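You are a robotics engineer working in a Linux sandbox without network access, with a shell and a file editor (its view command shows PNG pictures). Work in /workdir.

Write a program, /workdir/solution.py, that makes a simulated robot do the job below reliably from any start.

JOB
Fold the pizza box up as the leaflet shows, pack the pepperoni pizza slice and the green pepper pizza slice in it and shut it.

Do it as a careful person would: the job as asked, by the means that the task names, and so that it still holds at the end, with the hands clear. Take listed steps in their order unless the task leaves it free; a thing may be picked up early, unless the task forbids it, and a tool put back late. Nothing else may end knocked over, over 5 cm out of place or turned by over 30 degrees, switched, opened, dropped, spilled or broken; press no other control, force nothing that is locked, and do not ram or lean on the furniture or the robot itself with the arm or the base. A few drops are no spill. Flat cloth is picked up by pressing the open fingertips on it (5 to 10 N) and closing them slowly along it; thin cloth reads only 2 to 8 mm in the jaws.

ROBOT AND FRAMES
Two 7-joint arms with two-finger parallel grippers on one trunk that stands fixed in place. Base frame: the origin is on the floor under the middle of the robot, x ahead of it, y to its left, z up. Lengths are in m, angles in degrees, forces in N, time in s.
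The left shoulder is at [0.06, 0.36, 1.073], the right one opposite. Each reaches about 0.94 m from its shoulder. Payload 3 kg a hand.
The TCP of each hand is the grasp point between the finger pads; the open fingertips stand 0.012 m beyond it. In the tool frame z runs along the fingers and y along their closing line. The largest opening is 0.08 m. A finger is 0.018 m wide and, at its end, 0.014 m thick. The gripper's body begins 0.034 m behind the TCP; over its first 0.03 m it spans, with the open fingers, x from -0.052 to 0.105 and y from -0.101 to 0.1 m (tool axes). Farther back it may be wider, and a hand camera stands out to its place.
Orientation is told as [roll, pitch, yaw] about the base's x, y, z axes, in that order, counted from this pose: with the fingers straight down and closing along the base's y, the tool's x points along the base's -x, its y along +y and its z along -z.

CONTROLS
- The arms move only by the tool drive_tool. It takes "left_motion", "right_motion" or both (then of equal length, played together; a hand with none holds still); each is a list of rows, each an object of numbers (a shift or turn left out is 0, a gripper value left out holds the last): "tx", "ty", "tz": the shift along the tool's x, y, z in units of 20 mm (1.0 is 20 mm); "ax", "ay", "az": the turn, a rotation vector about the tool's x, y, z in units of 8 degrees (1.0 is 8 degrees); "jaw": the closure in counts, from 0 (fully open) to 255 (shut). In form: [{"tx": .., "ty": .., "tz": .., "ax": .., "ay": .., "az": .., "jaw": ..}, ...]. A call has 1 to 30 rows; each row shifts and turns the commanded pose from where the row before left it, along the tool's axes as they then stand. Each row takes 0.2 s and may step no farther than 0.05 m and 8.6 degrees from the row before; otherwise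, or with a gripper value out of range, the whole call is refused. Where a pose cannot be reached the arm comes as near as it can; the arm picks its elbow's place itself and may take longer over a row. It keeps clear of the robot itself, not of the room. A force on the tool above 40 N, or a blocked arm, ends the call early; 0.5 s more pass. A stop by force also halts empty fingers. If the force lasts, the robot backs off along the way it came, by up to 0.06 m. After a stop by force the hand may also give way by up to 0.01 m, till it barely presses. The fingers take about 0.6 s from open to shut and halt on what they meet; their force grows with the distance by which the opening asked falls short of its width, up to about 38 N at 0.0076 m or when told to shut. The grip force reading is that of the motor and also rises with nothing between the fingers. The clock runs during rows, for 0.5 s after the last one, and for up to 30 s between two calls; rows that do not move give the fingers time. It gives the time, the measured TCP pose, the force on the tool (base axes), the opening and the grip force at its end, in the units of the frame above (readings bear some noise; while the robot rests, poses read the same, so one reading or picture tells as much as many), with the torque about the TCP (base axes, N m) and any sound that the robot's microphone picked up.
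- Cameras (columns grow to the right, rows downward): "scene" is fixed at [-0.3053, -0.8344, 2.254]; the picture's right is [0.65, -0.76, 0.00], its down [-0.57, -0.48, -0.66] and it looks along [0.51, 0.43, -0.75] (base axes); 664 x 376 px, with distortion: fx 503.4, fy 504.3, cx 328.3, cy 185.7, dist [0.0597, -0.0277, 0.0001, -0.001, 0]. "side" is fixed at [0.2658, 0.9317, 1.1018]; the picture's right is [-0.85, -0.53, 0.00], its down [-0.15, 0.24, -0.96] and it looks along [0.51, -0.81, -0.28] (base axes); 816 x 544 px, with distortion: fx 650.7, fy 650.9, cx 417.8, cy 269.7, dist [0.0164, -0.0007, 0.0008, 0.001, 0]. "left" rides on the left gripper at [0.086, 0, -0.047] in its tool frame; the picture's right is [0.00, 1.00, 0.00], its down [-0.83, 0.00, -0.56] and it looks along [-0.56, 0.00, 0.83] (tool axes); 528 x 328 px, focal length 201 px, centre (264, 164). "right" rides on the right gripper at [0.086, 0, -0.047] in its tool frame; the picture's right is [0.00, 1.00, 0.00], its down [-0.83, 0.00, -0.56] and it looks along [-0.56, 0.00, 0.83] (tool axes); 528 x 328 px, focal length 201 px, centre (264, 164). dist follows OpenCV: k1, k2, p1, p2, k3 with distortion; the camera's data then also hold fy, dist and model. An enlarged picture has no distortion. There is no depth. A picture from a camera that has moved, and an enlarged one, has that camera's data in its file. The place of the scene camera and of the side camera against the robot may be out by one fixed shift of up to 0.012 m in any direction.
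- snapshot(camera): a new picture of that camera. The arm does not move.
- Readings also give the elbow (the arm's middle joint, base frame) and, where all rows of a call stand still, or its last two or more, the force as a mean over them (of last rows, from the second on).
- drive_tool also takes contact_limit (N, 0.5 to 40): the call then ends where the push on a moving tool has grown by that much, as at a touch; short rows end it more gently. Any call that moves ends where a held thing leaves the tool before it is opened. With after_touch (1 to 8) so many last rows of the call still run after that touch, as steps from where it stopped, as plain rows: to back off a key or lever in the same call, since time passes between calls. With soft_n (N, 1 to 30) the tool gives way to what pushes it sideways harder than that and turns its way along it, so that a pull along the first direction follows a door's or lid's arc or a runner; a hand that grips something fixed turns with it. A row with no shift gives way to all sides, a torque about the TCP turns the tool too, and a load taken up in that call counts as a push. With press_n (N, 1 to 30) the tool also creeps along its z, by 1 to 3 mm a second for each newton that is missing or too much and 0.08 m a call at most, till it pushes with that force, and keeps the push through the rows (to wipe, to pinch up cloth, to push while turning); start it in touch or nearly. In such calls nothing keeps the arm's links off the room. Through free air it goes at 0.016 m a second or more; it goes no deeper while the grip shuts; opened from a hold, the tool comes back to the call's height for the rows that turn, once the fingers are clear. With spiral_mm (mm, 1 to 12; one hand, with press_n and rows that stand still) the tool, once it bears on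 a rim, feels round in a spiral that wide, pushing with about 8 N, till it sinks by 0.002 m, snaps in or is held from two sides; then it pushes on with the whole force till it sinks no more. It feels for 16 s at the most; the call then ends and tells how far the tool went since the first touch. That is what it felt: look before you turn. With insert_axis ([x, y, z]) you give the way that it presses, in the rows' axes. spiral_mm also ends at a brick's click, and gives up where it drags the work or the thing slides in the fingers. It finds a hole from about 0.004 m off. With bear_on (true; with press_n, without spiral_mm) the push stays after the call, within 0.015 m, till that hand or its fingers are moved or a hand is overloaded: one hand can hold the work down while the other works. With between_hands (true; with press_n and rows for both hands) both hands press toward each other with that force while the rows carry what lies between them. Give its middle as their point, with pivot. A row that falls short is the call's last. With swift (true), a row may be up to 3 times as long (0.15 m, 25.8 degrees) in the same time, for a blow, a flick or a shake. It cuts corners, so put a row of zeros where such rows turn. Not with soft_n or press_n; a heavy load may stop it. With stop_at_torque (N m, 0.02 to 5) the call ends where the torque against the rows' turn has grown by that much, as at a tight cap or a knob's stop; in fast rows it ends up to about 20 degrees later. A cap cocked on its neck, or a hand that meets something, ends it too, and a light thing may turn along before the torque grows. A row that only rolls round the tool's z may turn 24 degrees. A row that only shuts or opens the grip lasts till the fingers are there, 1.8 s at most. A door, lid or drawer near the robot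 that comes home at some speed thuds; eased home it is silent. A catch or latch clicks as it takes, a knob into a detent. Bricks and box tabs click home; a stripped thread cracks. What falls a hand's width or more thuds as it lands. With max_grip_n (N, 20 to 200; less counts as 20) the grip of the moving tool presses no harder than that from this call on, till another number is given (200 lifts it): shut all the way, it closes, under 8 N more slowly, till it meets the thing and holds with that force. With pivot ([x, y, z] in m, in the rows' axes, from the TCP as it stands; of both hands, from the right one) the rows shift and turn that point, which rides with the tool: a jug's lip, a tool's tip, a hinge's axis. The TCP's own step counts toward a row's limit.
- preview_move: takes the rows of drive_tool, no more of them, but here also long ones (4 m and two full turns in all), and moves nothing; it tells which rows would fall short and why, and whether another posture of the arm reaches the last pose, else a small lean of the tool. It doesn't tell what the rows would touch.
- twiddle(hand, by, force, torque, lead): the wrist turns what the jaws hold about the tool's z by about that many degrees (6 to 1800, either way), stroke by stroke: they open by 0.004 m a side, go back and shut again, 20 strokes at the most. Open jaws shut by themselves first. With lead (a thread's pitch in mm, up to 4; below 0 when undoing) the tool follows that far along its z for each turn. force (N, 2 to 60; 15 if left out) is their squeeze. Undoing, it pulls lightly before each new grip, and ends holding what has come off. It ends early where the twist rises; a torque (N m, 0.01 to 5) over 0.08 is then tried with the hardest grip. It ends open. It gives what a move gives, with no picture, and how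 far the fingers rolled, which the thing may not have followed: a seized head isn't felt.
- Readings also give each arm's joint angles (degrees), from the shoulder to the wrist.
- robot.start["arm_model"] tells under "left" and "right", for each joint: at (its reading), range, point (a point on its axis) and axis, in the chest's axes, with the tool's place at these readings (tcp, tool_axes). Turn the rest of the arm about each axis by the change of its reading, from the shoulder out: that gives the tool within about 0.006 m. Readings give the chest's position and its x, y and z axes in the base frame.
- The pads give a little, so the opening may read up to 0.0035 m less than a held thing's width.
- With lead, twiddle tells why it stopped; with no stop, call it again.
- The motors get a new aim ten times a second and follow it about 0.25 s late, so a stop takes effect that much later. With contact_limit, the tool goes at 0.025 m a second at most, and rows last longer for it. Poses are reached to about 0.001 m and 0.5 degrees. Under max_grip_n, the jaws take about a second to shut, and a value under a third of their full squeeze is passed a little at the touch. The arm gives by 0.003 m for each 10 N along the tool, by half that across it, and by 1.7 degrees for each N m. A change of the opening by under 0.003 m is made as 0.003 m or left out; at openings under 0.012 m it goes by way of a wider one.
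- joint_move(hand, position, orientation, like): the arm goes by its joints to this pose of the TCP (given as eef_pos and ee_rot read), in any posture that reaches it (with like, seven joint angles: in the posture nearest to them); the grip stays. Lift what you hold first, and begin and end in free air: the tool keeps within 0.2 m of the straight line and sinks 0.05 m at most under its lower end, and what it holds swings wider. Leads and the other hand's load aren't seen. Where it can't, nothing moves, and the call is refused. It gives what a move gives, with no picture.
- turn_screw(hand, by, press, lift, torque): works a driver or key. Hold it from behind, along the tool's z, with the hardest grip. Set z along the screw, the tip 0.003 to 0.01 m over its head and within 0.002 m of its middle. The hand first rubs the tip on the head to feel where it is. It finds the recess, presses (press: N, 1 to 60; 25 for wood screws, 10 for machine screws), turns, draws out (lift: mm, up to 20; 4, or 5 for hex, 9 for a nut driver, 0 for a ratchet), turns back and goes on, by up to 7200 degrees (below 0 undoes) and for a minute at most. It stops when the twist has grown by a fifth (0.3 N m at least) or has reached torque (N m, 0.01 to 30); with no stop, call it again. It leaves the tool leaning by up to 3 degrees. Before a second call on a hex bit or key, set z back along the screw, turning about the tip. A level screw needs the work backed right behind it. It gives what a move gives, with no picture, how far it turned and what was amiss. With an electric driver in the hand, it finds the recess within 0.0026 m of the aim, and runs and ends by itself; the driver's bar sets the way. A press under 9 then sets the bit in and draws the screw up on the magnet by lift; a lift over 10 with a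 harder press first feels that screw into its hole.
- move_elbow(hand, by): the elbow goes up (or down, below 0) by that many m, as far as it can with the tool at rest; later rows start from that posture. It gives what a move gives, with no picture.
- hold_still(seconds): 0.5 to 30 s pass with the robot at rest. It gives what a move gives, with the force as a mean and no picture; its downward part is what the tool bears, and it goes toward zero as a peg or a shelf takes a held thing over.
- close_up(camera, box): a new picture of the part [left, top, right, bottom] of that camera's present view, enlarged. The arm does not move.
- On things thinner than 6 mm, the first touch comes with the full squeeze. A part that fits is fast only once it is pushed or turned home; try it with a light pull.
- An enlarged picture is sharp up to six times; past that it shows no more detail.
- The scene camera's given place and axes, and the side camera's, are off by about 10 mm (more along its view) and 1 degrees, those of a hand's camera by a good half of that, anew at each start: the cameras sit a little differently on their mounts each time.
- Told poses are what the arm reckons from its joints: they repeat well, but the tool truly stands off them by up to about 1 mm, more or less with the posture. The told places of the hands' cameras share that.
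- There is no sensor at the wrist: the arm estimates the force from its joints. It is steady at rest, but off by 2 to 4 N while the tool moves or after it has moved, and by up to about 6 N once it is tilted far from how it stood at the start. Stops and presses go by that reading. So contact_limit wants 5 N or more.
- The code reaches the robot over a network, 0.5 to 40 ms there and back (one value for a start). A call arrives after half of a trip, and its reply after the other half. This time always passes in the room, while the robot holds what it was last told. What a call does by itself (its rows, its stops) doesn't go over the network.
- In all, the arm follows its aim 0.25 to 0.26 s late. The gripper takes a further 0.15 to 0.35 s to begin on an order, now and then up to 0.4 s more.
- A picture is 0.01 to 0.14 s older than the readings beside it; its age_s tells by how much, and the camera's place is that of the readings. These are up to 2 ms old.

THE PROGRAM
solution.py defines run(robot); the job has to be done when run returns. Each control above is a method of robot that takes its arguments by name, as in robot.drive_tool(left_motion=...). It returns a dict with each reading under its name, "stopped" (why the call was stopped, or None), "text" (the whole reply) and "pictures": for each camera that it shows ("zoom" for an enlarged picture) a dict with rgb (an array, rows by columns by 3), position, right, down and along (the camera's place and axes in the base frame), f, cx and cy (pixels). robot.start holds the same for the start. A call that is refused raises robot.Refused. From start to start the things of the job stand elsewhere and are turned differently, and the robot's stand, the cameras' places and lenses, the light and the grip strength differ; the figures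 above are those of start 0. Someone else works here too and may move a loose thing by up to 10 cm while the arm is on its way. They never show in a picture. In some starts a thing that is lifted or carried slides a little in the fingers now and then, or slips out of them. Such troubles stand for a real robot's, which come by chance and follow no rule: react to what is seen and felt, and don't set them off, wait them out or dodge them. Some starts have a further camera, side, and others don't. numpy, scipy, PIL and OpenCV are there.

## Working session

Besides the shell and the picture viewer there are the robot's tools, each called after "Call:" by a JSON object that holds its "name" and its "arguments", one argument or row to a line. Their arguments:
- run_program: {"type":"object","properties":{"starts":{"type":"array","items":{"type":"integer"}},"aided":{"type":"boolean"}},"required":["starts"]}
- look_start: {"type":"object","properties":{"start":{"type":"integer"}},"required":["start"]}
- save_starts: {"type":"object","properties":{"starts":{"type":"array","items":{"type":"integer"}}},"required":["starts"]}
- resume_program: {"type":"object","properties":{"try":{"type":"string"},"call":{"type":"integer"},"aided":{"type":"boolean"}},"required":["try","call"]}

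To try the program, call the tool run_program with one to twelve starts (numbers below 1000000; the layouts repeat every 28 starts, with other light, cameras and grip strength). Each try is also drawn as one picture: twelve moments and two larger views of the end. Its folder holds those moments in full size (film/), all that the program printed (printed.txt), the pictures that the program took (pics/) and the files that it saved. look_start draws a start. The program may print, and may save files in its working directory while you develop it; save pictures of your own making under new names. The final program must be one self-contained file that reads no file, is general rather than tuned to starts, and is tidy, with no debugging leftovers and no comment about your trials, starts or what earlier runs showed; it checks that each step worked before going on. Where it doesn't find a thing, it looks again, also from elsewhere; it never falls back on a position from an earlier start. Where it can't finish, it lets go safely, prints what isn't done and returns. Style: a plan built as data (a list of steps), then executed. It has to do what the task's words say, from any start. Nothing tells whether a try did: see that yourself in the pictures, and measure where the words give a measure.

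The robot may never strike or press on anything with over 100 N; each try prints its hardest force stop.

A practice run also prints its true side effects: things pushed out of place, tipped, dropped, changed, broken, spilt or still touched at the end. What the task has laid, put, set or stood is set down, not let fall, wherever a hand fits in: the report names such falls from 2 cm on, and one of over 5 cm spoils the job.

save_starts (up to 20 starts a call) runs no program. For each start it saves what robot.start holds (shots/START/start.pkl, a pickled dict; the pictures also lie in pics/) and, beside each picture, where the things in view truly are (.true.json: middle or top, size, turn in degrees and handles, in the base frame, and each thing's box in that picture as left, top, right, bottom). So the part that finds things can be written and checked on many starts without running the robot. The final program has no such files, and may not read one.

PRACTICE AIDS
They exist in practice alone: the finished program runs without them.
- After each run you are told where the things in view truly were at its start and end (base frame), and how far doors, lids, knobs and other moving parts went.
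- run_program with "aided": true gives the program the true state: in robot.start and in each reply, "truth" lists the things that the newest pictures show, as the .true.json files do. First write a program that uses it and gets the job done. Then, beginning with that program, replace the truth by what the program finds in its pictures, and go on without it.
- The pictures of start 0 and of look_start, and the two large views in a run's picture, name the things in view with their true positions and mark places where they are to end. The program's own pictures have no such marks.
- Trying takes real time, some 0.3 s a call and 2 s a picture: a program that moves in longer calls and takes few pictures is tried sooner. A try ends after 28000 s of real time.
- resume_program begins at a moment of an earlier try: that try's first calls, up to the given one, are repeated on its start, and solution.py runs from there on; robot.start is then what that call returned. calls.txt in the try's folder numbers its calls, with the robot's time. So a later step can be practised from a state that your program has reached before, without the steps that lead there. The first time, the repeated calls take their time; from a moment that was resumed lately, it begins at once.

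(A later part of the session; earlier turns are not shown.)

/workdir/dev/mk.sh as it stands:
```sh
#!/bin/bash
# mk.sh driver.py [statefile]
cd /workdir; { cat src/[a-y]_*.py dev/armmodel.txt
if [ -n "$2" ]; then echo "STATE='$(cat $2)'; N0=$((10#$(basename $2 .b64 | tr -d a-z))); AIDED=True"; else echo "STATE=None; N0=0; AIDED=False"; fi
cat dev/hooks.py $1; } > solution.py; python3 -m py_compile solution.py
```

```bash
cd /workdir && cat src/f_tray.py src/g_lid.py
```

```text
def hold_pose(box, e):
    """A fingertip on the flat wall at the front (e = -1) or back (e = 1) end."""
    R = grip(90 - 90 * e, (U, -20 * e))
    return box.pose((0, 5 + 130 * e, CARD), R, lowest(R, 20), 20)


def ear_pose(box, s, e, angle, side=84.0):
    """The shut fingers against the outer face of an ear, and the way they push."""
    R = grip(90 + 90 * s, (U, -17 * e), (V, 7 * s))
    up, inward = vec(s * cos(side), 0, sin(side)), vec(-s * sin(side), 0, cos(side))
    along, normal = e * V * cos(angle) + inward * sin(angle), inward * cos(angle) - e * V * sin(angle)
    thickness = max(R @ vec(x, y, 0) @ normal for x in (-9, 9) for y in (-14, 14))
    at = vec(s * 91.5, e * 93.2, 1.5) + 11.5 * up + 36 * along - (1.5 + thickness) * normal
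    return box.pose((*at[:2], 13 + 36 * along[2]), R, gap=0), box.way(*normal)


def ears(e):
    return [SIDES[s] + (" front ear" if e < 0 else " back ear") for s in SIDES]


def ear_shapes(e):
    return [dict(zip(ears(e), angles)) for angles in ((0, 0), (0, 85), (85, 0), (85, 85))]


def ear_strokes(cell, e):
    hand = HANDS[e < 0]
    return [(other(hand), [hold_pose(LOCAL, -e)])] + [(hand, [ear_pose(LOCAL, s, e, angle)[0] for angle in (-20, 140)]) for s in SIDES]


def fold_ears(cell, e, over=145.0):
    """One hand holds the blank down while the other pushes the two ears at one end round past square."""
    rig, hand = cell.rig, HANDS[e < 0]
    holder = other(hand)
    cell.aside(hand)
    cell.travel(holder, hold_pose(cell.box, -e).shifted(100 * Z))
    cell.look(holder)
    rig.move(holder, hold_pose(cell.box, -e).shifted(70 * Z))
    rise = rig.touch(holder, hold_pose(cell.box, -e))
    rig.move(holder, hold_pose(cell.box, -e).shifted(rise * Z + rig.give(holder, -20 * Z)), step=2)
    for s, name in zip(SIDES, ears(e)):
        if cell.angle(name) > 60:
            continue

        def at(angle, push=0.0):
            pose, way = ear_pose(cell.box, s, e, angle, cell.angle(SIDES[s] + " side"))
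            return pose.shifted(rig.give(hand, push * way))

        start = min(cell.angle(name), 20) - 20
        cell.travel(hand, at(start).shifted(70 * Z), [at(over)])
        cell.look(hand)
        rig.move(hand, at(start).shifted(45 * Z), at(start), step=15)
        rig.move(hand, *(at(angle, 1.2) for angle in np.linspace(start + 8, over, 18)), step=10)
        rig.wait(8)
        note(cell, hand, name)
        rig.move(hand, *(at(angle) for angle in np.linspace(over - 8, 66, 7)), at(66).shifted(80 * Z), step=12)
        cell.folds.update({name: 0.59 * over, SIDES[s] + " side": min(cell.angle(SIDES[s] + " side"), 80.5)})
    rig.shift(holder, rig.give(holder, 20 * Z) + 2 * Z, step=4)
    rig.shift(holder, 100 * Z)
    cell.park(holder)
    cell.overlook(hand, e, dict.fromkeys(ears(e), 2.0), ear_shapes(e)[:3])


LANE, LIFT = -50.0, 50.0
FRONT_PINCH = Pinch("left", -1, 62, -90, -25)


def front_toe(box, v, z, gap, lean):
    """The pose with the back of the finger that is nearer to the lid at a point."""
    return box.pose((LANE, v, z), grip(180, (U, lean)), (0, -gap / 2 - 14, 12), gap)


def front_pad(box, v, z, gap, lean):
    """The pose with the tip of the other finger's pad at a point."""
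    return box.pose((LANE, v, z), grip(180, (U, lean)), (0, gap / 2, 12), gap)


def front_edge(box, angle, overlap, raised=0.0):
    """The back of the leaning finger against the front end's edge, when that has been swung up by an angle."""
    length = 104.3 - min(0.12 * angle, 1.5) - np.clip(0.4 * (angle - 45), 0, 12) - overlap
    under = np.interp(angle, (45, 70), (10, 0))
    return front_toe(box, -96.5 - length * cos(angle) - 1.5 * sin(angle) + under * sin(22),
                     raised + length * sin(angle) - under * cos(22), 20, 22)


def front_strokes(cell):
    poses = [front_edge(LOCAL, 0, -25, LIFT), front_edge(LOCAL, 30, 5), front_pad(LOCAL, -118, 32, 58, 38), front_pad(LOCAL, -99, 13, 22, 0)]
    return [FRONT_PINCH.stroke(), ("right", poses)]


def front_shape(*angles):
    return dict(zip(("front wall", "wall top", "inner wall"), angles))


LOCKED = {**front_shape(90, 80, 100), **dict.fromkeys([*ears(-1), "left side", "right side"], 90)}
FRONT_SHAPES = [front_shape(0, 0, 0), front_shape(25, 0, 0), front_shape(50, 0, 0), front_shape(52, 40, 70), LOCKED]


def lift_front(cell, pinch, hand):
    """Lifts the tray, sets a finger under the edge of its flat front end and lowers the tray again, which bends that end up."""
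    rig, box, raised = cell.rig, cell.box, LIFT - 5
    rig.move(pinch.hand, pinch.pose(box), pinch.pose(box).shifted(LIFT * Z), step=8, angle=3)
    rig.move(hand, front_edge(box, 0, -25, raised), front_edge(box, 0, -5, raised), step=15)
    note(cell, hand, "near")
    rig.move(hand, front_edge(box, 0, 2.5, raised), step=2)
    note(cell, hand, "edge")
    drops = np.linspace(2.5, LIFT, 20)
    angles = np.degrees(np.arcsin(drops * raised / LIFT / 100))
    rig.play({pinch.hand: [pinch.pose(box).shifted((LIFT - drop) * Z) for drop in drops],
              hand: [front_edge(box, angle, min(2.5 + angle / 4, 5), raised * (1 - drop / LIFT)) for drop, angle in zip(drops, angles)]})
    return angles[-1]


def curl_front(cell, pinch, hand):
    """Swings the front end up and bends its inner half over toward the tray, till the jaws are astride the wall."""
    rig, box, start = cell.rig, cell.box, cell.angle("front wall")
    if cell.angle("inner wall") > 30:
        cell.travel(hand, front_pad(box, -150, 120, 70, 38), [front_pad(box, -99, 13, 22, 0)])
        pinch.press(cell, 12)
        return rig.move(hand, front_pad(box, -150, 45, 70, 38), front_pad(box, -135, 40, 70, 38), step=15)
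    cell.travel(hand, front_edge(box, start, -25, LIFT + 45), [front_pad(box, -99, 13, 22, 0)])
    if start < 16:
        start = lift_front(cell, pinch, hand)
    else:
        start -= 8
        rig.move(hand, front_edge(box, start + 8, -25), front_edge(box, start, -25), front_edge(box, start, 5), step=12)
    pinch.press(cell, 12)
    note(cell, hand, "down")
    rig.move(hand, *(front_edge(box, angle, np.interp(angle, (26, 70), (5, 0))) for angle, in between([(start,), (90,)], 4)))
    note(cell, hand, "up")
    rig.play({hand: stepped(lambda *key: front_toe(box, *key), [(-97, 93, 20, 22), (-78, 88, 40, 30), (-61, 76, 58, 38)])})
    note(cell, hand, "over")


def lock_front(cell, hand):
    """Rocks the pinched wall till its tabs click into the base: first widely, then with the palm on its top. Gives whether they did."""
    rig, before = cell.rig, cell.rig.clicks
    widely = [(-91, 23, 12), (-93, 24, 24), (-93, 22, 10), (-93, 21, 0), (-93, 17, -4)]
    palming = [(-93, 7.5, lean) for lean in (-8, 8, -8, 8, -8, 0)]

    def at(v, z, lean):
        return cell.box.pose((LANE, v, z), grip(180, (U, lean)), (0, 0, 3.5))

    for height, keys in 3 * ((22, widely), (11.5, palming)):
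        rig.move(hand, at(-99 + rig.gap(hand) / 2, height, 0), step=2)
        rig.jaws(hand, 0, 6)
        for key in keys:
            rig.move(hand, at(*key), step=1, angle=2)
            note(cell, hand, key)
            if rig.clicks - before >= 2:
                break
        rig.move(hand, rig.pose(hand), step=2)
        rig.jaws(hand, rig.gap(hand) + 4.5, 4)
        if rig.clicks - before >= 2:
            return True
    return False


def roll_front(cell):
    """Rolls the front wall's inner half over the ears and locks it."""
    rig, pinch, hand = cell.rig, FRONT_PINCH, "right"
    cell.aside(hand)
    pinch.take(cell)
    box, pinch.angle = cell.box, 90.0
    curl_front(cell, pinch, hand)
    keys = [(-118, 32, 58, 38), (-98, 38, 42, 38), (-98, 38, 42, 18), (-98, 37, 42, 0), (-98.5, 28, 38, 0), (-99, 20, 30, 0), (-99, 13, 22, 0)]
    rig.move(hand, *stepped(lambda *key: front_pad(box, *key), keys), step=10, angle=4)
    note(cell, hand, "rolled")
    locked = lock_front(cell, hand)
    rig.shift(hand, 6 * Z, step=3)
    rig.jaws(hand, 40, 4)
    rig.move(hand, front_pad(box, -125, 120, 40, 10), step=20)
    pinch.release(cell)
    if not locked:
        raise Trouble("the tabs did not click home")
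    cell.folds.update(LOCKED)
    cell.look(hand, {"front wall": 15.0})


NEAR_PINCH, FAR_PINCH = Pinch("right", -1, -40, 90, 20), Pinch("left", 1, -20, 90, 0)
TIP = 98.0
RAISED = {"back wall": 35.0, "lid": -2.0}
UNSURE_LID = {"back wall": 8.0, "lid": 3.0}


class Tipper(Pinch):
    """A pinch that stands the tray on its back end, so that the table bends the back wall's crease and spares the lid's."""

    def tipped(self, box, angle):
        on_end, upright = (self.pose(box.turned(vec(0, 96.5, 1.5), U, -each)) for each in (angle, min(angle, 92)))
        return on_end.shifted(Z * (upright.p - on_end.p))

    def stroke(self):
        return self.hand, [self.tipped(LOCAL, angle) for angle in (0, 50, TIP)]

    def tip(self, cell, end):
        start = np.degrees(Rotation.from_matrix(cell.rig.aim[self.hand].R @ self.pose(cell.box).R.T).magnitude())
        cell.rig.move(self.hand, *(self.tipped(cell.box, angle) for angle, in between([(start,), (end,)], 3)))

    def set_down(self, cell):
        self.tip(cell, 0)
        super().set_down(cell)


TIPPER = Tipper("left", -1, -32, -90, 15)


def lid_strokes(cell):
    return [TIPPER.stroke()]


def raise_lid(cell):
    """Creases the back wall by tipping the tray over it. When the tray comes down again, the wall lifts the lid."""
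    hand = TIPPER.hand
    cell.aside(other(hand))
    TIPPER.take(cell, [cell.box.turned(vec(0, 96.5, 1.5), U, -angle) for angle in (50, TIP)])
    TIPPER.tip(cell, TIP)
    cell.rig.wait(10)
    note(cell, hand, "held")
    TIPPER.check(cell)
    cell.folds.update(RAISED)
    TIPPER.release(cell)
    note(cell, hand, "free")
    cell.inspect(hand, UNSURE_LID, [swung(8)])


# The lid's rims: where the jaws take each, how they point, and how far it is bent to stay half folded.
RIM_GRIPS = {"flap": ((5, 349), tool(-(cos(20) * V + sin(20) * U), U), 113.0),
             "right wing": ((102, 282), tool(-(cos(70) * V + sin(70) * U), V), 100.0),
             "left wing": ((-102, 282), tool(-(cos(70) * V - sin(70) * U), V), 100.0)}


def rim_pose(box, folds, name, angle, gap=None):
    at, R, _ = RIM_GRIPS[name]
    return panel(box, name, {**folds, name: angle}).pose((*at, 1.5), R, gap=gap)


def rim_strokes(cell, name, pinch):
    over = RIM_GRIPS[name][2]
    poses = [rim_pose(LOCAL, cell.folds, name, share * over).back(off) for share, off in ((0, 60), (0.58, 60), (0.58, 0), (1, 0))]
    return [pinch.stroke(), (other(pinch.hand), poses)]


def bend_rim(cell, name, pinch):
    """One hand holds the tray while the other takes a wing or the flap by its faces and bends it past square."""
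    rig, hand, over, start = cell.rig, other(pinch.hand), RIM_GRIPS[name][2], cell.angle(name)
    cell.aside(hand)
    pinch.take(cell)
    pinch.press(cell, 8)

    def at(angle, gap=None):
        return rim_pose(cell.box, cell.folds, name, angle, gap)

    cell.travel(hand, at(start, 70).back(60), [at(over / 2), at(over)])
    rig.move(hand, at(start), step=15)
    rig.jaws(hand, 0, 7)
    note(cell, hand, "pinch")
    if not 0.8 < rig.gap(hand) < 6:
        raise Trouble("the jaws missed the %s" % name)
    rig.move(hand, *(at(angle) for angle in np.linspace(start, over, 20)))
    rig.wait(8)
    note(cell, hand, "over")
    if rig.gap(hand) < 0.8:
        raise Trouble("the %s slipped out of the jaws" % name)
    rig.move(hand, *(at(angle) for angle in np.linspace(over, 0.58 * over, 7)))
    rig.jaws(hand, 30, 4)
    rig.move(hand, rig.aim[hand].back(60), step=20)
    cell.folds[name] = 0.58 * over
    cell.park(hand)
    pinch.release(cell)
    cell.look(pinch.hand, UNSURE_LID, [{name: start}])


def swung(angle):
    """The folds of the back wall and lid when the lid has been swung up by an angle in all."""
    wall = np.interp(angle, (0, 97, 115, 125), (0, 84, 89, 90))
    return {"back wall": wall, "lid": angle - wall}


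def lid_shape(angle, wings, flap=65.5):
    return {**swung(angle), "left wing": wings, "right wing": wings, "flap": flap}


LID_SHAPES = [*(lid_shape(angle, 58.0) for angle in (45, 70, 95)), *(lid_shape(angle, 88.0) for angle in (125, 150, 170)), lid_shape(180, 88.0, 90.0)]


def cradle(box, s, angle, rest):
    """The shut fingers against a wing's outer face, pressing it the squarer the farther the lid has swung."""
    share = np.interp(angle, (80, 112), (0, 1))
    wing, R = rest + (93 - rest) * share, turn(V, -97 * s) @ turn(U, 15) @ tool(Z, -s * U)
    normal = vec(s * sin(wing), 0, -cos(wing))
    spot = min((vec(x, y, 12) for x in (-9, 9) for y in (-14, 14)), key=lambda corner: R @ corner @ normal)
    at = vec(s * (87 + 24 * cos(wing) - 1.5 * min(1, 3 * share)), 283, 1.5 + 24 * sin(wing)) + 1.5 * normal
    return panel(box, "lid", swung(angle)).pose(at, R, spot, 0)


def tuck_strokes(cell):
    strokes = [(hand, [cradle(LOCAL, s, angle, 58).back(off) for angle, off in ((30, 40), (90, 0), (152, 15))]) for hand, s in zip(HANDS, (1, -1))]
    return strokes + [("right", [block_pose(LOCAL, 35)]), ("left", [astride(LOCAL, 62, 80, 22, 20), astride(LOCAL, 88, 60, 0, 0)])]


def tuck_wings(cell, end=152.0):
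    """Both hands swing the lid over by its wings and squeeze these so that they go down inside the side walls."""
    rig, signs = cell.rig, {"left": 1, "right": -1}
    cell.inspect("left", UNSURE_LID)
    start = cell.angle(*LID) - 8

    def at(hand, angle):
        return cradle(cell.box, signs[hand], angle, cell.folds[SIDES[signs[hand]] + " wing"])

    for hand in HANDS:
        cell.travel(hand, at(hand, start).back(40), [at(hand, 90), at(hand, end)], 30)
    rig.play({hand: rig.line(hand, [at(hand, start)], 12) for hand in HANDS})
    for stop in (80, 135, end):
        if stop > start:
            rig.play({hand: [at(hand, angle) for angle in np.arange(stop, start, -2.5)[::-1]] for hand in HANDS})
            start = stop
            for hand in HANDS: note(cell, hand, stop)
    rig.wait(5)
    cell.folds.update(swung(end), **{"left wing": 88.0, "right wing": 88.0})
    rig.play({hand: rig.line(hand, [at(hand, end).back(15)], 5) for hand in HANDS})
    rig.play({hand: rig.line(hand, [at(hand, end).back(60).shifted(160 * Z)], 25) for hand in HANDS})
    cell.park("right")
    cell.inspect("left", {"back wall": 3.0, "lid": 12.0}, LID_SHAPES[:4])


def block_pose(box, out=0.0, z=30.0):
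    """The fingertips behind the back wall, so that the box cannot slide back."""
    return box.pose((0, 98 + out, z), grip(-90, (U, -28)), (-9, 0, 12), 70)


def astride(box, lid, gap, beyond, lean):
    """One finger on the lid and the other before its flap, a distance beyond the flap's crease."""
    R = turn(U, lean) @ tool(Z, U)
    at = (0, 327.7 + beyond, gap * sin(lean))
    return panel(box, "lid", {"back wall": 90.0, "lid": lid}).pose(at, R, (0, np.sign(R[1, 1]) * gap / 2, 12), gap)


def shut_lid(cell):
    """Draws the flap in with one finger, while the other presses the lid down till the flap is behind the front wall."""
    rig, hand, blocker = cell.rig, "left", "right"
    cell.inspect(hand, {"lid": 5.0})
    box, start = cell.box, min(cell.angle(*LID) - 94, 62)
    cell.aside(hand)
    cell.travel(blocker, block_pose(box, 35, 160))
    rig.move(blocker, block_pose(box, 35, 110), block_pose(box, 15))
    rig.move(blocker, block_pose(box, 0.5), step=5)
    keys = [(start, 80, 22, 20), (66, 80, 21, 20), (68, 50, -6.5, 20), (76, 50, -6.5, 20), (82, 50, -6.5, 20), (83, 60, 4, 12), (88, 60, 0, 0)]
    cell.travel(hand, astride(box, *keys[0]).shifted(110 * Z), [astride(box, *keys[-1])])
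    rig.move(hand, astride(box, *keys[0]), step=15)
    for pair in zip(keys, keys[1:]):
        rig.move(hand, *(astride(box, *key) for key in between(pair, (1.5, 5, 5, 2))), step=4)
        note(cell, hand, pair[1])
    rig.wait(5)
    cell.folds.update({"back wall": 90.0, "lid": 90.0, "flap": 90.0})
    rig.shift(hand, 12 * Z, step=4)
    rig.shift(hand, 120 * Z)
    cell.park(hand)
    rig.move(blocker, block_pose(box, 20), block_pose(box, 35, 130), step=15)
    cell.park(blocker)
    cell.inspect(hand, {"back wall": 3.0, "lid": 5.0}, LID_SHAPES[4:6])
```

```bash
cd /workdir && cat src/h_pack.py src/i_plan.py
```

```text
PLACES = (45.0, -31.0)
OVER_WALL, SUNK = 63.0, 3.0


class Clasp:
    """The right hand's light hold on a slice, by its long sides. A slice is soft and sinks slowly in such a hold, so it is carried briskly."""

    hand = "right"

    def __init__(self, yaw, along=0.0, lean=0.0, tilt=0.0):
        self.yaw, self.along, self.lean, self.tilt = yaw, along, lean, tilt
        self.name, self.rest = None, None

    def pose(self, where, up=0.0, gap=None):
        """The jaws across a slice, their lowest corner a little above what it lies on."""
        R = grip(self.yaw, (U, self.lean), (V, self.tilt))
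        drop = (R @ (vec(0, 0, 12) - lowest(R, 66)))[2]
        return where.pose((0, self.along, drop + up + 2 - SLICE), R, gap=gap)

    def spare(self, cell, where):
        pose = self.pose(where)
        return cell.rig.arms[self.hand].spare(pose.p, pose.R[:, 2])

    def felt(self, cell):
        return cell.rig.squeeze(self.hand) > 0.45

    def take(self, cell, name, then):
        """Comes down over a slice and closes in small steps, till the jaws just bear on it."""
        rig, seen = cell.rig, cell.slices[name]
        cell.travel(self.hand, self.pose(seen, 70, 70), [self.pose(seen), self.pose(then)])
        where, score = spot_slice(cell, name, seen.origin, 20)
        if score < MATCH or np.linalg.norm((where.origin - seen.origin)[:2]) > 12 or abs(wrap(where.yaw - seen.yaw)) > 10:
            raise Trouble("the %s slice has been moved" % name)
        rig.move(self.hand, self.pose(where, 25), step=20)
        rig.move(self.hand, self.pose(where, 4), step=6)
        rig.move(self.hand, rig.settle(self.hand, self.pose(where, 3))(self.pose(where)), step=2)
        cell.hold, self.name, self.rest = self, name, where
        for gap in (62, 58, 54.7, 51.3, 48):
            if gap > 50 or not self.felt(cell):
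                rig.jaws(self.hand, gap, 4)
        note(cell, self.hand, "clasp")
        return where

    def draw(self, cell, goal):
        """Draws the slice along what it lies on."""
        cell.rig.move(self.hand, self.pose(self.rest, 2), self.pose(goal, 2), step=10)
        self.rest = goal

    def carry(self, cell, goal):
        """Takes the slice up, over the box's walls and down to a little above a goal, in one move."""
        aim = cell.rig.aim[self.hand]
        off, up, over = aim.shifted(8 * Z), *(self.pose(each, TABLE + OVER_WALL + SLICE - each.origin[2]) for each in (self.rest, goal))
        path = aim.towards(off, 4, 8) + off.towards(up, 18, 8) + up.towards(over, 35, 8) + [over] + over.towards(self.pose(goal, 18), 16, 8)
        cell.rig.play({self.hand: path})
        self.rest = goal
        note(cell, self.hand, "carried")

    def set_down(self, cell):
        """Lowers the slice to where it may rest. Empty jaws stay above it, as it may have slipped out and lie there."""
        rig, low, cell.hold = cell.rig, self.pose(self.rest, SUNK), None
        cell.slices[self.name] = self.rest
        height = rig.aim[self.hand].p[2] - low.p[2]
        if height > 20:
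            rig.move(self.hand, low.shifted(height * Z), low.shifted(15 * Z), step=25)
        if height > 0 and self.felt(cell):
            rig.move(self.hand, low, step=5)

    def release(self, cell):
        self.set_down(cell)
        note(cell, self.hand, "down")
        cell.rig.jaws(self.hand, 60, 4)
        cell.rig.shift(self.hand, 65 * Z, step=20)


def spot_slice(cell, name, around, radius):
    """A slice near a point in a new picture, and how well it matches. It lies on the board, on the table or in the box."""
    shot = cell.view(cell.shoot(Clasp.hand))
    found, score = max((find_slice(shot, name, vec(*around[:2], TABLE + level + SLICE), radius) for level in (BOARD, 0)), key=lambda each: each[1])
    if np.abs(cell.box.local(found.origin)[:2]).max() < 90:
        found, score = find_slice(shot, name, vec(*found.origin[:2], TABLE + CARD + SLICE), 12)
    print("SLICE", name, found.origin, found.yaw, "%.2f" % score, slicerr(cell, name, found))
    return found, score


def sight_slice(cell, name):
    """Looks at a slice from nearby. If it is not there, looks round there, along the way to the box and in the box, from several sides."""
    hand, last = Clasp.hand, cell.slices[name].origin

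    def look(spot, height, radius, swing=0):
        yaw = np.degrees(np.arctan2(*(spot - cell.rig.arms[hand].points[1])[1::-1]))
        cell.travel(hand, cell.within(hand, Pose((*spot[:2], TABLE + height), grip(yaw + swing), 80)))
        found, score = spot_slice(cell, name, spot, radius)
        return found if score > MATCH else None

    searches = [(last, 260, 200), ((last + cell.box.origin) / 2, 290, 400, 35), (cell.box.origin, 240, 200), (last, 300, 450, -35)]
    found = look(last, 155, 60)
    while found is None and searches:
        rough = look(*searches.pop(0))
        found = rough and look(rough.origin, 155, 40)
    if found is None:
        raise Trouble("the %s slice is not to be seen" % name)
    cell.slices[name] = found
    return found


def fetch_slice(cell, name):
    """Takes a far slice by its near end with a leaning hand, and draws it along the board to where the hand can stand over it."""
    where, shoulder = cell.slices[name], cell.rig.arms[Clasp.hand].points[1]
    near = np.sign(where.local(shoulder)[1])
    clasps = [Clasp(90 * near, along * near, -lean * near, tilt) for along in (25, 45) for lean in range(10, 36, 5) for tilt in (-6, 0, 6)]
    clasp = min(clasps, key=lambda each: lack(each.spare(cell, where), 25, 5) + abs(each.lean) / 20 + abs(each.tilt) / 3 + abs(each.along) / 50)
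    vacated = next(iter(cell.packed.values()), where).origin
    toward = (shoulder - where.origin) * (1, 1, 0)
    for share in np.linspace(0, 1, 11):
        goal = Frame(where.origin + share * (vacated - where.origin) * (1, 1, 0) + 22 * toward / np.linalg.norm(toward), where.yaw)
        if Clasp(90).spare(cell, goal) > 30:
            break
    print("FETCH", clasp.__dict__, clasp.spare(cell, where), goal.origin, Clasp(90).spare(cell, goal))
    clasp.take(cell, name, goal)
    clasp.draw(cell, goal)
    clasp.release(cell)


def slice_place(box, v, yaw=90):
    """Where a slice is to lie in the box, turned so that a clasp's jaws close along the box."""
    return Frame(box.point(0, v, CARD + SLICE + 0.7), box.yaw - yaw)


def pack_strokes(cell):
    return [(Clasp.hand, [Clasp(90).pose(slice_place(LOCAL, v))]) for v in PLACES[len(cell.packed):]]


def pack_slice(cell):
    """Lays the nearer of the slices that are left into the box, and sees that it lies there."""
    hand, v = Clasp.hand, PLACES[len(cell.packed)]
    name = max((each for each in SLICES if each not in cell.packed), key=lambda each: Clasp(90).spare(cell, cell.slices[each]))
    cell.aside(other(hand))
    for _ in range(3):
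        where = sight_slice(cell, name)
        if Clasp(90).spare(cell, where) > 5:
            break
        fetch_slice(cell, name)
    clasp = Clasp(min((-90, 90), key=lambda yaw: abs(wrap(where.yaw + yaw - 40))))
    goal = slice_place(cell.box, v, clasp.yaw)
    where = clasp.take(cell, name, goal)
    clasp.carry(cell, goal)
    clasp.release(cell)
    cell.rig.move(hand, clasp.pose(slice_place(cell.box, 10, clasp.yaw), 135, 80), step=20)
    cell.look(hand)
    found, score = spot_slice(cell, name, cell.box.origin, 70)
    cell.slices[name] = found if score > MATCH else where
    off = np.abs([*cell.box.local(found.origin)[:2] - (0, v), wrap(2 * (found.yaw - goal.yaw)) / 2])
    print("PLACED", off)
    if score < MATCH or (off > (24, 18, 14)).any():
        raise Trouble("the %s slice does not lie in its place in the box" % name)
    cell.packed[name] = where
    if len(cell.packed) == len(SLICES):
        cell.room.low = BOARD


# A step: what it does, the test of its being done, the hands' strokes on the box and a place of the box that suits them,
# and the shapes in which a failed attempt may leave the box.
Step = namedtuple("Step", "words action done strokes handy shapes", defaults=(None, None, ()))
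GOES = 8
ACROSS, ASLANT, FACING = (630, 100, 2), (620, 150, 20), (640, 100, 85)


def sides_up(count):
    return lambda cell: sum(cell.angle(SIDES[s] + " side") >= UPRIGHT for s in SIDES) >= count or "right" in cell.calibrated


def folded(least, *names):
    return lambda cell: cell.angle(*names) >= least


def ears_step(words, e):
    return Step(words, partial(fold_ears, e=e), lambda cell: min(map(cell.angle, ears(e))) > 60, partial(ear_strokes, e=e), ACROSS, ear_shapes(e))


def rim_step(name, pinch, handy):
    return Step("bend the lid's " + name, partial(bend_rim, name=name, pinch=pinch), folded(35, name),
                partial(rim_strokes, name=name, pinch=pinch), handy, [{name: angle} for angle in (0, 30, 60)])


SIDE_SHAPES = [{SIDES[s] + " side": angle} for s in SIDES for angle in (15, 40, 80)]
PLAN = [
    Step("find the box and the slices", lambda cell: cell.survey(), lambda cell: cell.room is not None),
    Step("gauge the left camera", lambda cell: cell.calibrate("left"), lambda cell: "left" in cell.calibrated),
    Step("fold up one side", fold_side, sides_up(1), shapes=SIDE_SHAPES),
    Step("fold up the other side", fold_side, sides_up(2), side_strokes, ACROSS, SIDE_SHAPES),
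    Step("gauge the right camera", lambda cell: cell.calibrate("right"), lambda cell: "right" in cell.calibrated),
    ears_step("fold in the back ears", 1),
    ears_step("fold in the front ears", -1),
    Step("roll the front wall over the ears and lock it", roll_front, folded(78, "front wall"), front_strokes, ACROSS, FRONT_SHAPES),
    Step("raise the back wall and the lid", raise_lid, folded(24, *LID), lid_strokes, ACROSS, [swung(angle) for angle in (0, 20, 40)]),
    rim_step("flap", NEAR_PINCH, ASLANT),
    rim_step("right wing", NEAR_PINCH, FACING),
    rim_step("left wing", FAR_PINCH, FACING),
    Step("pack one slice", pack_slice, lambda cell: len(cell.packed) > 0, pack_strokes, FACING),
    Step("pack the other slice", pack_slice, lambda cell: len(cell.packed) > 1, pack_strokes, FACING),
    Step("swing the lid over with its wings inside", tuck_wings, folded(135, *LID), tuck_strokes, FACING, LID_SHAPES),
    Step("shut the lid with its flap inside", shut_lid, folded(173, *LID), shapes=LID_SHAPES),
]


def retreat(cell):
    """Backs both hands away from the work; one that holds something goes last, and sets it down first."""
    rig = cell.rig

    def set_down(hand):
        if cell.hold and cell.hold.hand == hand:
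            cell.hold.set_down(cell)

    def let_go(hand):
        if rig.aim[hand].p[2] < TABLE + 280:
            now, gap = rig.pose(hand), rig.gap(hand)
            rig.move(hand, now.back(2), step=3)
            rig.play({hand: [now.back(2 + k, min(gap + 25, 80) if gap > 0.8 else 0) for k in range(1, 6)]})
            rig.move(hand, now.back(50), step=10)

    def rise(hand):
        rig.shift(hand, Z * max(0, TABLE + 300 - rig.aim[hand].p[2]), step=25)

    for hand in sorted(HANDS, key=lambda each: cell.hold is not None and cell.hold.hand == each):
        for action in (set_down, let_go, rise, cell.park):
            try:
                rig.patience = PATIENCE
                action(hand)
            except (Trouble, rig.robot.Refused) as trouble:
                print("While backing off: %s." % trouble)


def execute(cell, plan):
    """Does the first step that is not done, till none is left or one has taken too many goes. Gives the steps left."""
    goes, failed = Counter(), None
    while True:
        left = [step for step in plan if step is failed or not step.done(cell)]
        if not left or goes[left[0].words] >= GOES:
            return left
        step, cell.rig.patience = left[0], PATIENCE
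        goes[step.words] += 1
        begin(cell, step)
        try:
            if failed:
                cell.relocate(failed.shapes)
                failed = None
                continue
            if step.strokes and cell.angle(*LID) < 70:
                arrange(cell, step.strokes(cell), [each.strokes(cell) for each in left[1:] if each.handy == step.handy], step.handy)
            step.action(cell)
        except (Trouble, cell.rig.robot.Refused) as trouble:
            print("Could not %s: %s." % (step.words, trouble))
            failed = failed or (step if cell.room else None)
            retreat(cell)


def run(robot):
    cell = Cell(robot)
    left = execute(cell, PLAN)
    retreat(cell)
    print("Not done: %s." % "; ".join(step.words for step in left) if left else "The box is folded, packed and shut.")
```

```bash
cd /workdir && ls runs | tail -14 && cat runs/092_start14/log.txt | cut -c1-220 && cat dev/e41.py dev/p4.py dev/q1.py
```

```text
090_start1
091_start1
092_start0
092_start10
092_start11
092_start13
092_start14
092_start19
092_start21
092_start23
092_start26
092_start4
092_start5
092_start7
STATE 8 gauge the left camera
CAL 19 left [ 9.1  3.1  4.1 -0.3  0.  -1. ] err [-1.   0.4 -0.1]
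STATE 19 fold up one side
LOOK 21 l [615.  99.  17.] moved 0.6 err [-1.1  1.  -0. ] [71  0]  | 
MERIT [68. 56. 59.]
LOOK 42 l [618. 100.  18.] moved 0.6 err [-1.1  1.2 -0.1] [68  0] Lside=20 | Lside=18
MERIT [72. 63. 61.]
LOOK 64 l [628. 103.  18.] moved 10.1 err [-1.7  0.5  0. ] [72  0] Lside=40 | Lside=38
MERIT [83. 16. 12.]
LOOK 85 l [646. 108.  18.] moved 19.6 err [-2.5  0.9 -0.2] [85  1] Lbear=-2 Lside=84 | Lside=82
STATE 85 fold up the other side
LOOK 87 l [648. 108.  18.] moved 2.0 err [-1.  0. -0.] [104   0] Lbear=-2 Lside=83 | Lside=82
MERIT [100.  87.  91.]
LOOK 108 l [644. 108.  18.] moved 2.3 err [-1.2  0.2  0.1] [100   0] Lbear=-2 Lside=83 Rside=16 | Lside=82 Rside=15
MERIT [93. 66. 80.]
LOOK 131 l [630. 105.  18.] moved 14.4 err [-1.1  0.5 -0.1] [93  0] Lbear=-2 Lside=83 Rside=38 | Lside=82 Rside=38
MERIT [-39. -64. -66.]
MERIT [ 40. -28.   5.]
LOST 152 left [64 12] Lside=81 Rbear=-9 Rfear=-9 Rside=86
Could not fold up the other side: the box is not where it was.
STATE 158 fold up the other side
MERIT [177. 155. 149. 169. -24. -16. 192.]
LOOK 160 l [610. 101.  18.] moved 21.4 err [-1.1  1.8  0. ] [202   0] Lbear=-2 Lside=83 Rbear=-6 Rfear=-5 Rside=69 | Lside=81 Rbear=-9 Rfear=-9 Rside=86
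STATE 160 fold up the other side
SLIDE [610.2 101.4  17.8] -> [613.5 100.9  12.5] [616.7 100.5   7.3] [620. 100.   2.] left -1 -90
LOOK 163 l [603. 100.  18.] moved 7.3 err [-8.2  2.9  0.1] [99  7] Lbear=-2 Lside=91 Rbear=-6 Rfear=-9 Rside=74 | Lside=81 Rbear=-9 Rfear=-9 Rside=86
LOOK 174 l [609. 100.   2.] moved 12.1 err [-10.4   3.    0.1] [181   5] Lside=94 Rbear=-7 Rfear=-11 Rside=77 | Lside=82 Rbear=-9 Rfear=-9 Rside=86
CRASH Traceback (most recent call last):
  File "solution.py", line 1913, in run
    try: _run(robot); print('TIMES',round(time.time()-t),round(time.process_time()),{k:round(v) for k,v in TIMES.items()})
         ~~~~^^^^^^^
  File "solution.py", line 1752, in run
    left = execute(cell, PLAN)
  File "solution.py", line 1743, in execute
    step.action(cell)
    ~~~~~~~~~~~^^^^^^
  File "solution.py", line 1119, in fold_side
    jaws = min(straddles(cell, (yaw,)), key=lambda each: hand_strain(cell, lie(cell.box)[None], [each.stroke()]) + each.pose(0).p[0] / 100)
ValueError: min() iterable argument is empty

VERBOSE=1; STOP_AT='other side'; GOES=2
import os; os.makedirs('/tmp/o',exist_ok=True); os.chdir('/tmp/o')
import glob
exec(''.join(open(f).read() for f in sorted(glob.glob('/workdir/src/[a-y]_*.py')))+open('/workdir/dev/armmodel.txt').read()+'STATE=None;N0=0;AIDED=False\n'+open('/workdir/dev/hooks.py').read())
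print=_print
d=pickle.load(open('/workdir/shots/1/start.pkl','rb'))
class _R: start=d
rig=Rig(_R)
src=open('/workdir/dev/offl.py').read()
exec(src[src.index('def clear2'):])
exec(open('/workdir/dev/p4.py').read())
import glob
def load(run,n):
    d=pickle.load(open(glob.glob(f'/workdir/runs/{run}*/shot{n:03d}.pkl')[0],'rb'))
    d['shot']=Shot(d['hand'],d['pic'],d['tcp']); d['B']=Frame(*d['box']); d['TB']=d['true'] and Frame(*d['true'])
    M={'lid flap':'flap','left lid wing':'left wing','right lid wing':'right wing'}
    d['tf']={M.get(k,k):t['now'] for k,t in d['T'].items() if 'now' in t}
    return d
def err(B,T): return np.r_[T.local(B.origin)[:2],wrap(B.yaw-T.yaw)]
def draw(shot,box,folds,k=2,col=(255,0,255)):
    im=cv2.resize(shot.rgb.astype(np.uint8),None,fx=k,fy=k,interpolation=cv2.INTER_CUBIC)
    for name,fr in panels(box,folds).items():
        for z in (0,3):
            p=(shot.project(place(fr,np.array([(u,v,z) for u,v in PANELS[name][3]],float)))+0.5)*k-0.5
            cv2.polylines(im,[np.int32(np.clip(p,-3000,3000)*16)],True,col if z else (0,255,0),1,cv2.LINE_AA,4)
    return im
def show(ims,n=2): cv2.imwrite('/workdir/dev/a.png',np.vstack([np.hstack((ims+[0*ims[0]]*n)[i:i+n]) for i in range(0,len(ims),n)])[...,::-1])
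```

```bash
cd /workdir && for s in 0 5 7 10 13 26; do echo "== $s"; grep -n -B3 -A3 "^STOP.*force\|^STOP.*40" runs/092_start$s/log.txt | grep -v MERIT | cut -c1-200 | head -12; done
```

```text
== 0
8-LOOK 63 l [731. 280. 178.] moved 7.2 err [-0.4  0.6  0.1] [148   1] Rside=7 | Rside=7
10-LOOK 86 l [738. 279. 178.] moved 7.5 err [-1.   0.9 -0. ] [139   0] Rside=28 | Rside=29
11:STOP 102 drive_tool stopped in row 3 (left hand): the force on the tool passed i [(array([-3.,  3., 13.]), 17.0)]
12-Could not fold up one side: stopped in row 3 (left hand): the force on the tool passed its limit at 40 N (the readings are from after the stop); the commanded pose is now the measured one.
13-STATE 109 fold up one side
== 5
6-LOOK 42 l [667. 250. -19.] moved 6.0 err [ 0.3  0.1 -0.2] [139   0] Lside=15 | Lside=15
8-LOOK 65 l [681. 247. -16.] moved 19.6 err [-0.1 -0.6 -0.3] [132   0] Lside=37 | Lside=36
9:STOP 73 drive_tool stopped in row 2 (left hand): the force on the tool passed i [(array([ 1., -0.,  0.]), 74.5)]
10-Could not fold up one side: stopped in row 2 (left hand): the force on the tool passed its limit at 40 N (the readings are from after the stop); the commanded pose is now the measured one.
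11-STATE 79 fold up one side
== 7
2-CAL 20 left [-4.6  0.4  0.  -0.1 -0.1 -0.2] err [-0.8  0.5  0. ]
3-STATE 20 fold up one side
4-LOOK 22 l [628. 203.  28.] moved 0.3 err [-0.9  0.7  0. ] [69  0]  | 
5:STOP 31 drive_tool stopped in row 2 (left hand): the force on the tool passed i [(array([-2.,  0.,  0.]), 77.8)]
6-Could not fold up one side: stopped in row 2 (left hand): the force on the tool passed its limit at 40 N (the readings are from after the stop); the commanded pose is now the measured one.
7-STATE 37 fold up one side
== 10
15-LOOK 103 l [610. 120.  -0.] moved 0.8 err [-0.2  1.   0.2] [80  0] Lbear=-2 Lside=84 | Lside=83
17-LOOK 124 l [605. 120.  -0.] moved 2.3 err [-0.5  0.9  0. ] [79  0] Lbear=-2 Lside=84 Rside=16 | Lside=82 Rside=16
18:STOP 132 drive_tool stopped in row 3 (left hand): the force on the tool passed i [(array([ 0., -0.,  3.]), 76.9)]
19-Could not fold up the other side: stopped in row 3 (left hand): the force on the tool passed its limit at 40 N (the readings are from after the stop); the commanded pose is now the measured one.
20-STATE 138 fold up the other side
== 13
15-LOOK 103 l [610. 141.   0.] moved 2.4 err [ 0.1 -0.7  0.2] [125   0] Lfear=-3 Lside=84 | Lside=83
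17-LOOK 124 l [605. 142.   0.] moved 1.8 err [ 0.  -0.8  0.4] [125   0] Lfear=-3 Lside=84 Rside=16 | Lside=83 Rside=16
18:STOP 132 drive_tool stopped in row 2 (left hand): the force on the tool passed i [(array([-8.,  3.,  9.]), 73.3)]
19-Could not fold up the other side: stopped in row 2 (left hand): the force on the tool passed its limit at 40 N (the readings are from after the stop); the commanded pose is now the measured one.
20-STATE 138 fold up the other side
--
68-STATE 391 pack one slice
69-SLICE green pepper [ 728.4 -204.5  766. ] 117.0 0.69 err [-0.7 -2.4  5.  -1. ]
70-SLICE green pepper [ 728.4 -204.5  766. ] 117.0 0.67 err [-0.7 -2.4  5.  -1. ]
71:STOP 409 drive_tool stopped in row 4 (right hand): the held thing left the tool; [(array([-2., -0.,  0.]), 51.3)]
72-LOOK 417 r [631.  90.  86.] moved 0.8 err [-0.8 -0.7  0.1] [91  0] bwall=36 flap=66 Lwing=58 Rwing=58 | bwall=36 Lwing=58
73-SLICE green pepper [586.4  92.  757. ] 175.5 0.70 err [-1.3 -2.1  5.  -0.5]
== 26
6-LOOK 43 l [704. 183.  38.] moved 3.9 err [-0.   0.3 -0.1] [111   0] Lside=14 | Lside=13
8-LOOK 66 l [710. 189.  37.] moved 9.4 err [-0.2  0.8  0. ] [114   0] Lside=34 | Lside=33
9:STOP 76 drive_tool stopped in row 4 (left hand): the force on the tool passed i [(array([ 2., -2., -0.]), 56.9)]
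10-Could not fold up one side: stopped in row 4 (left hand): the force on the tool passed its limit at 40 N (the readings are from after the stop); the commanded pose is now the measured one.
11-STATE 82 fold up one side
```

```bash
cd /workdir && cp -r src /tmp/src_bak5 && echo "VERBOSE=1; STOP_AT='right camera'" > dev/e47.py && dev/mk.sh dev/e47.py
```

```text
(no output)
```

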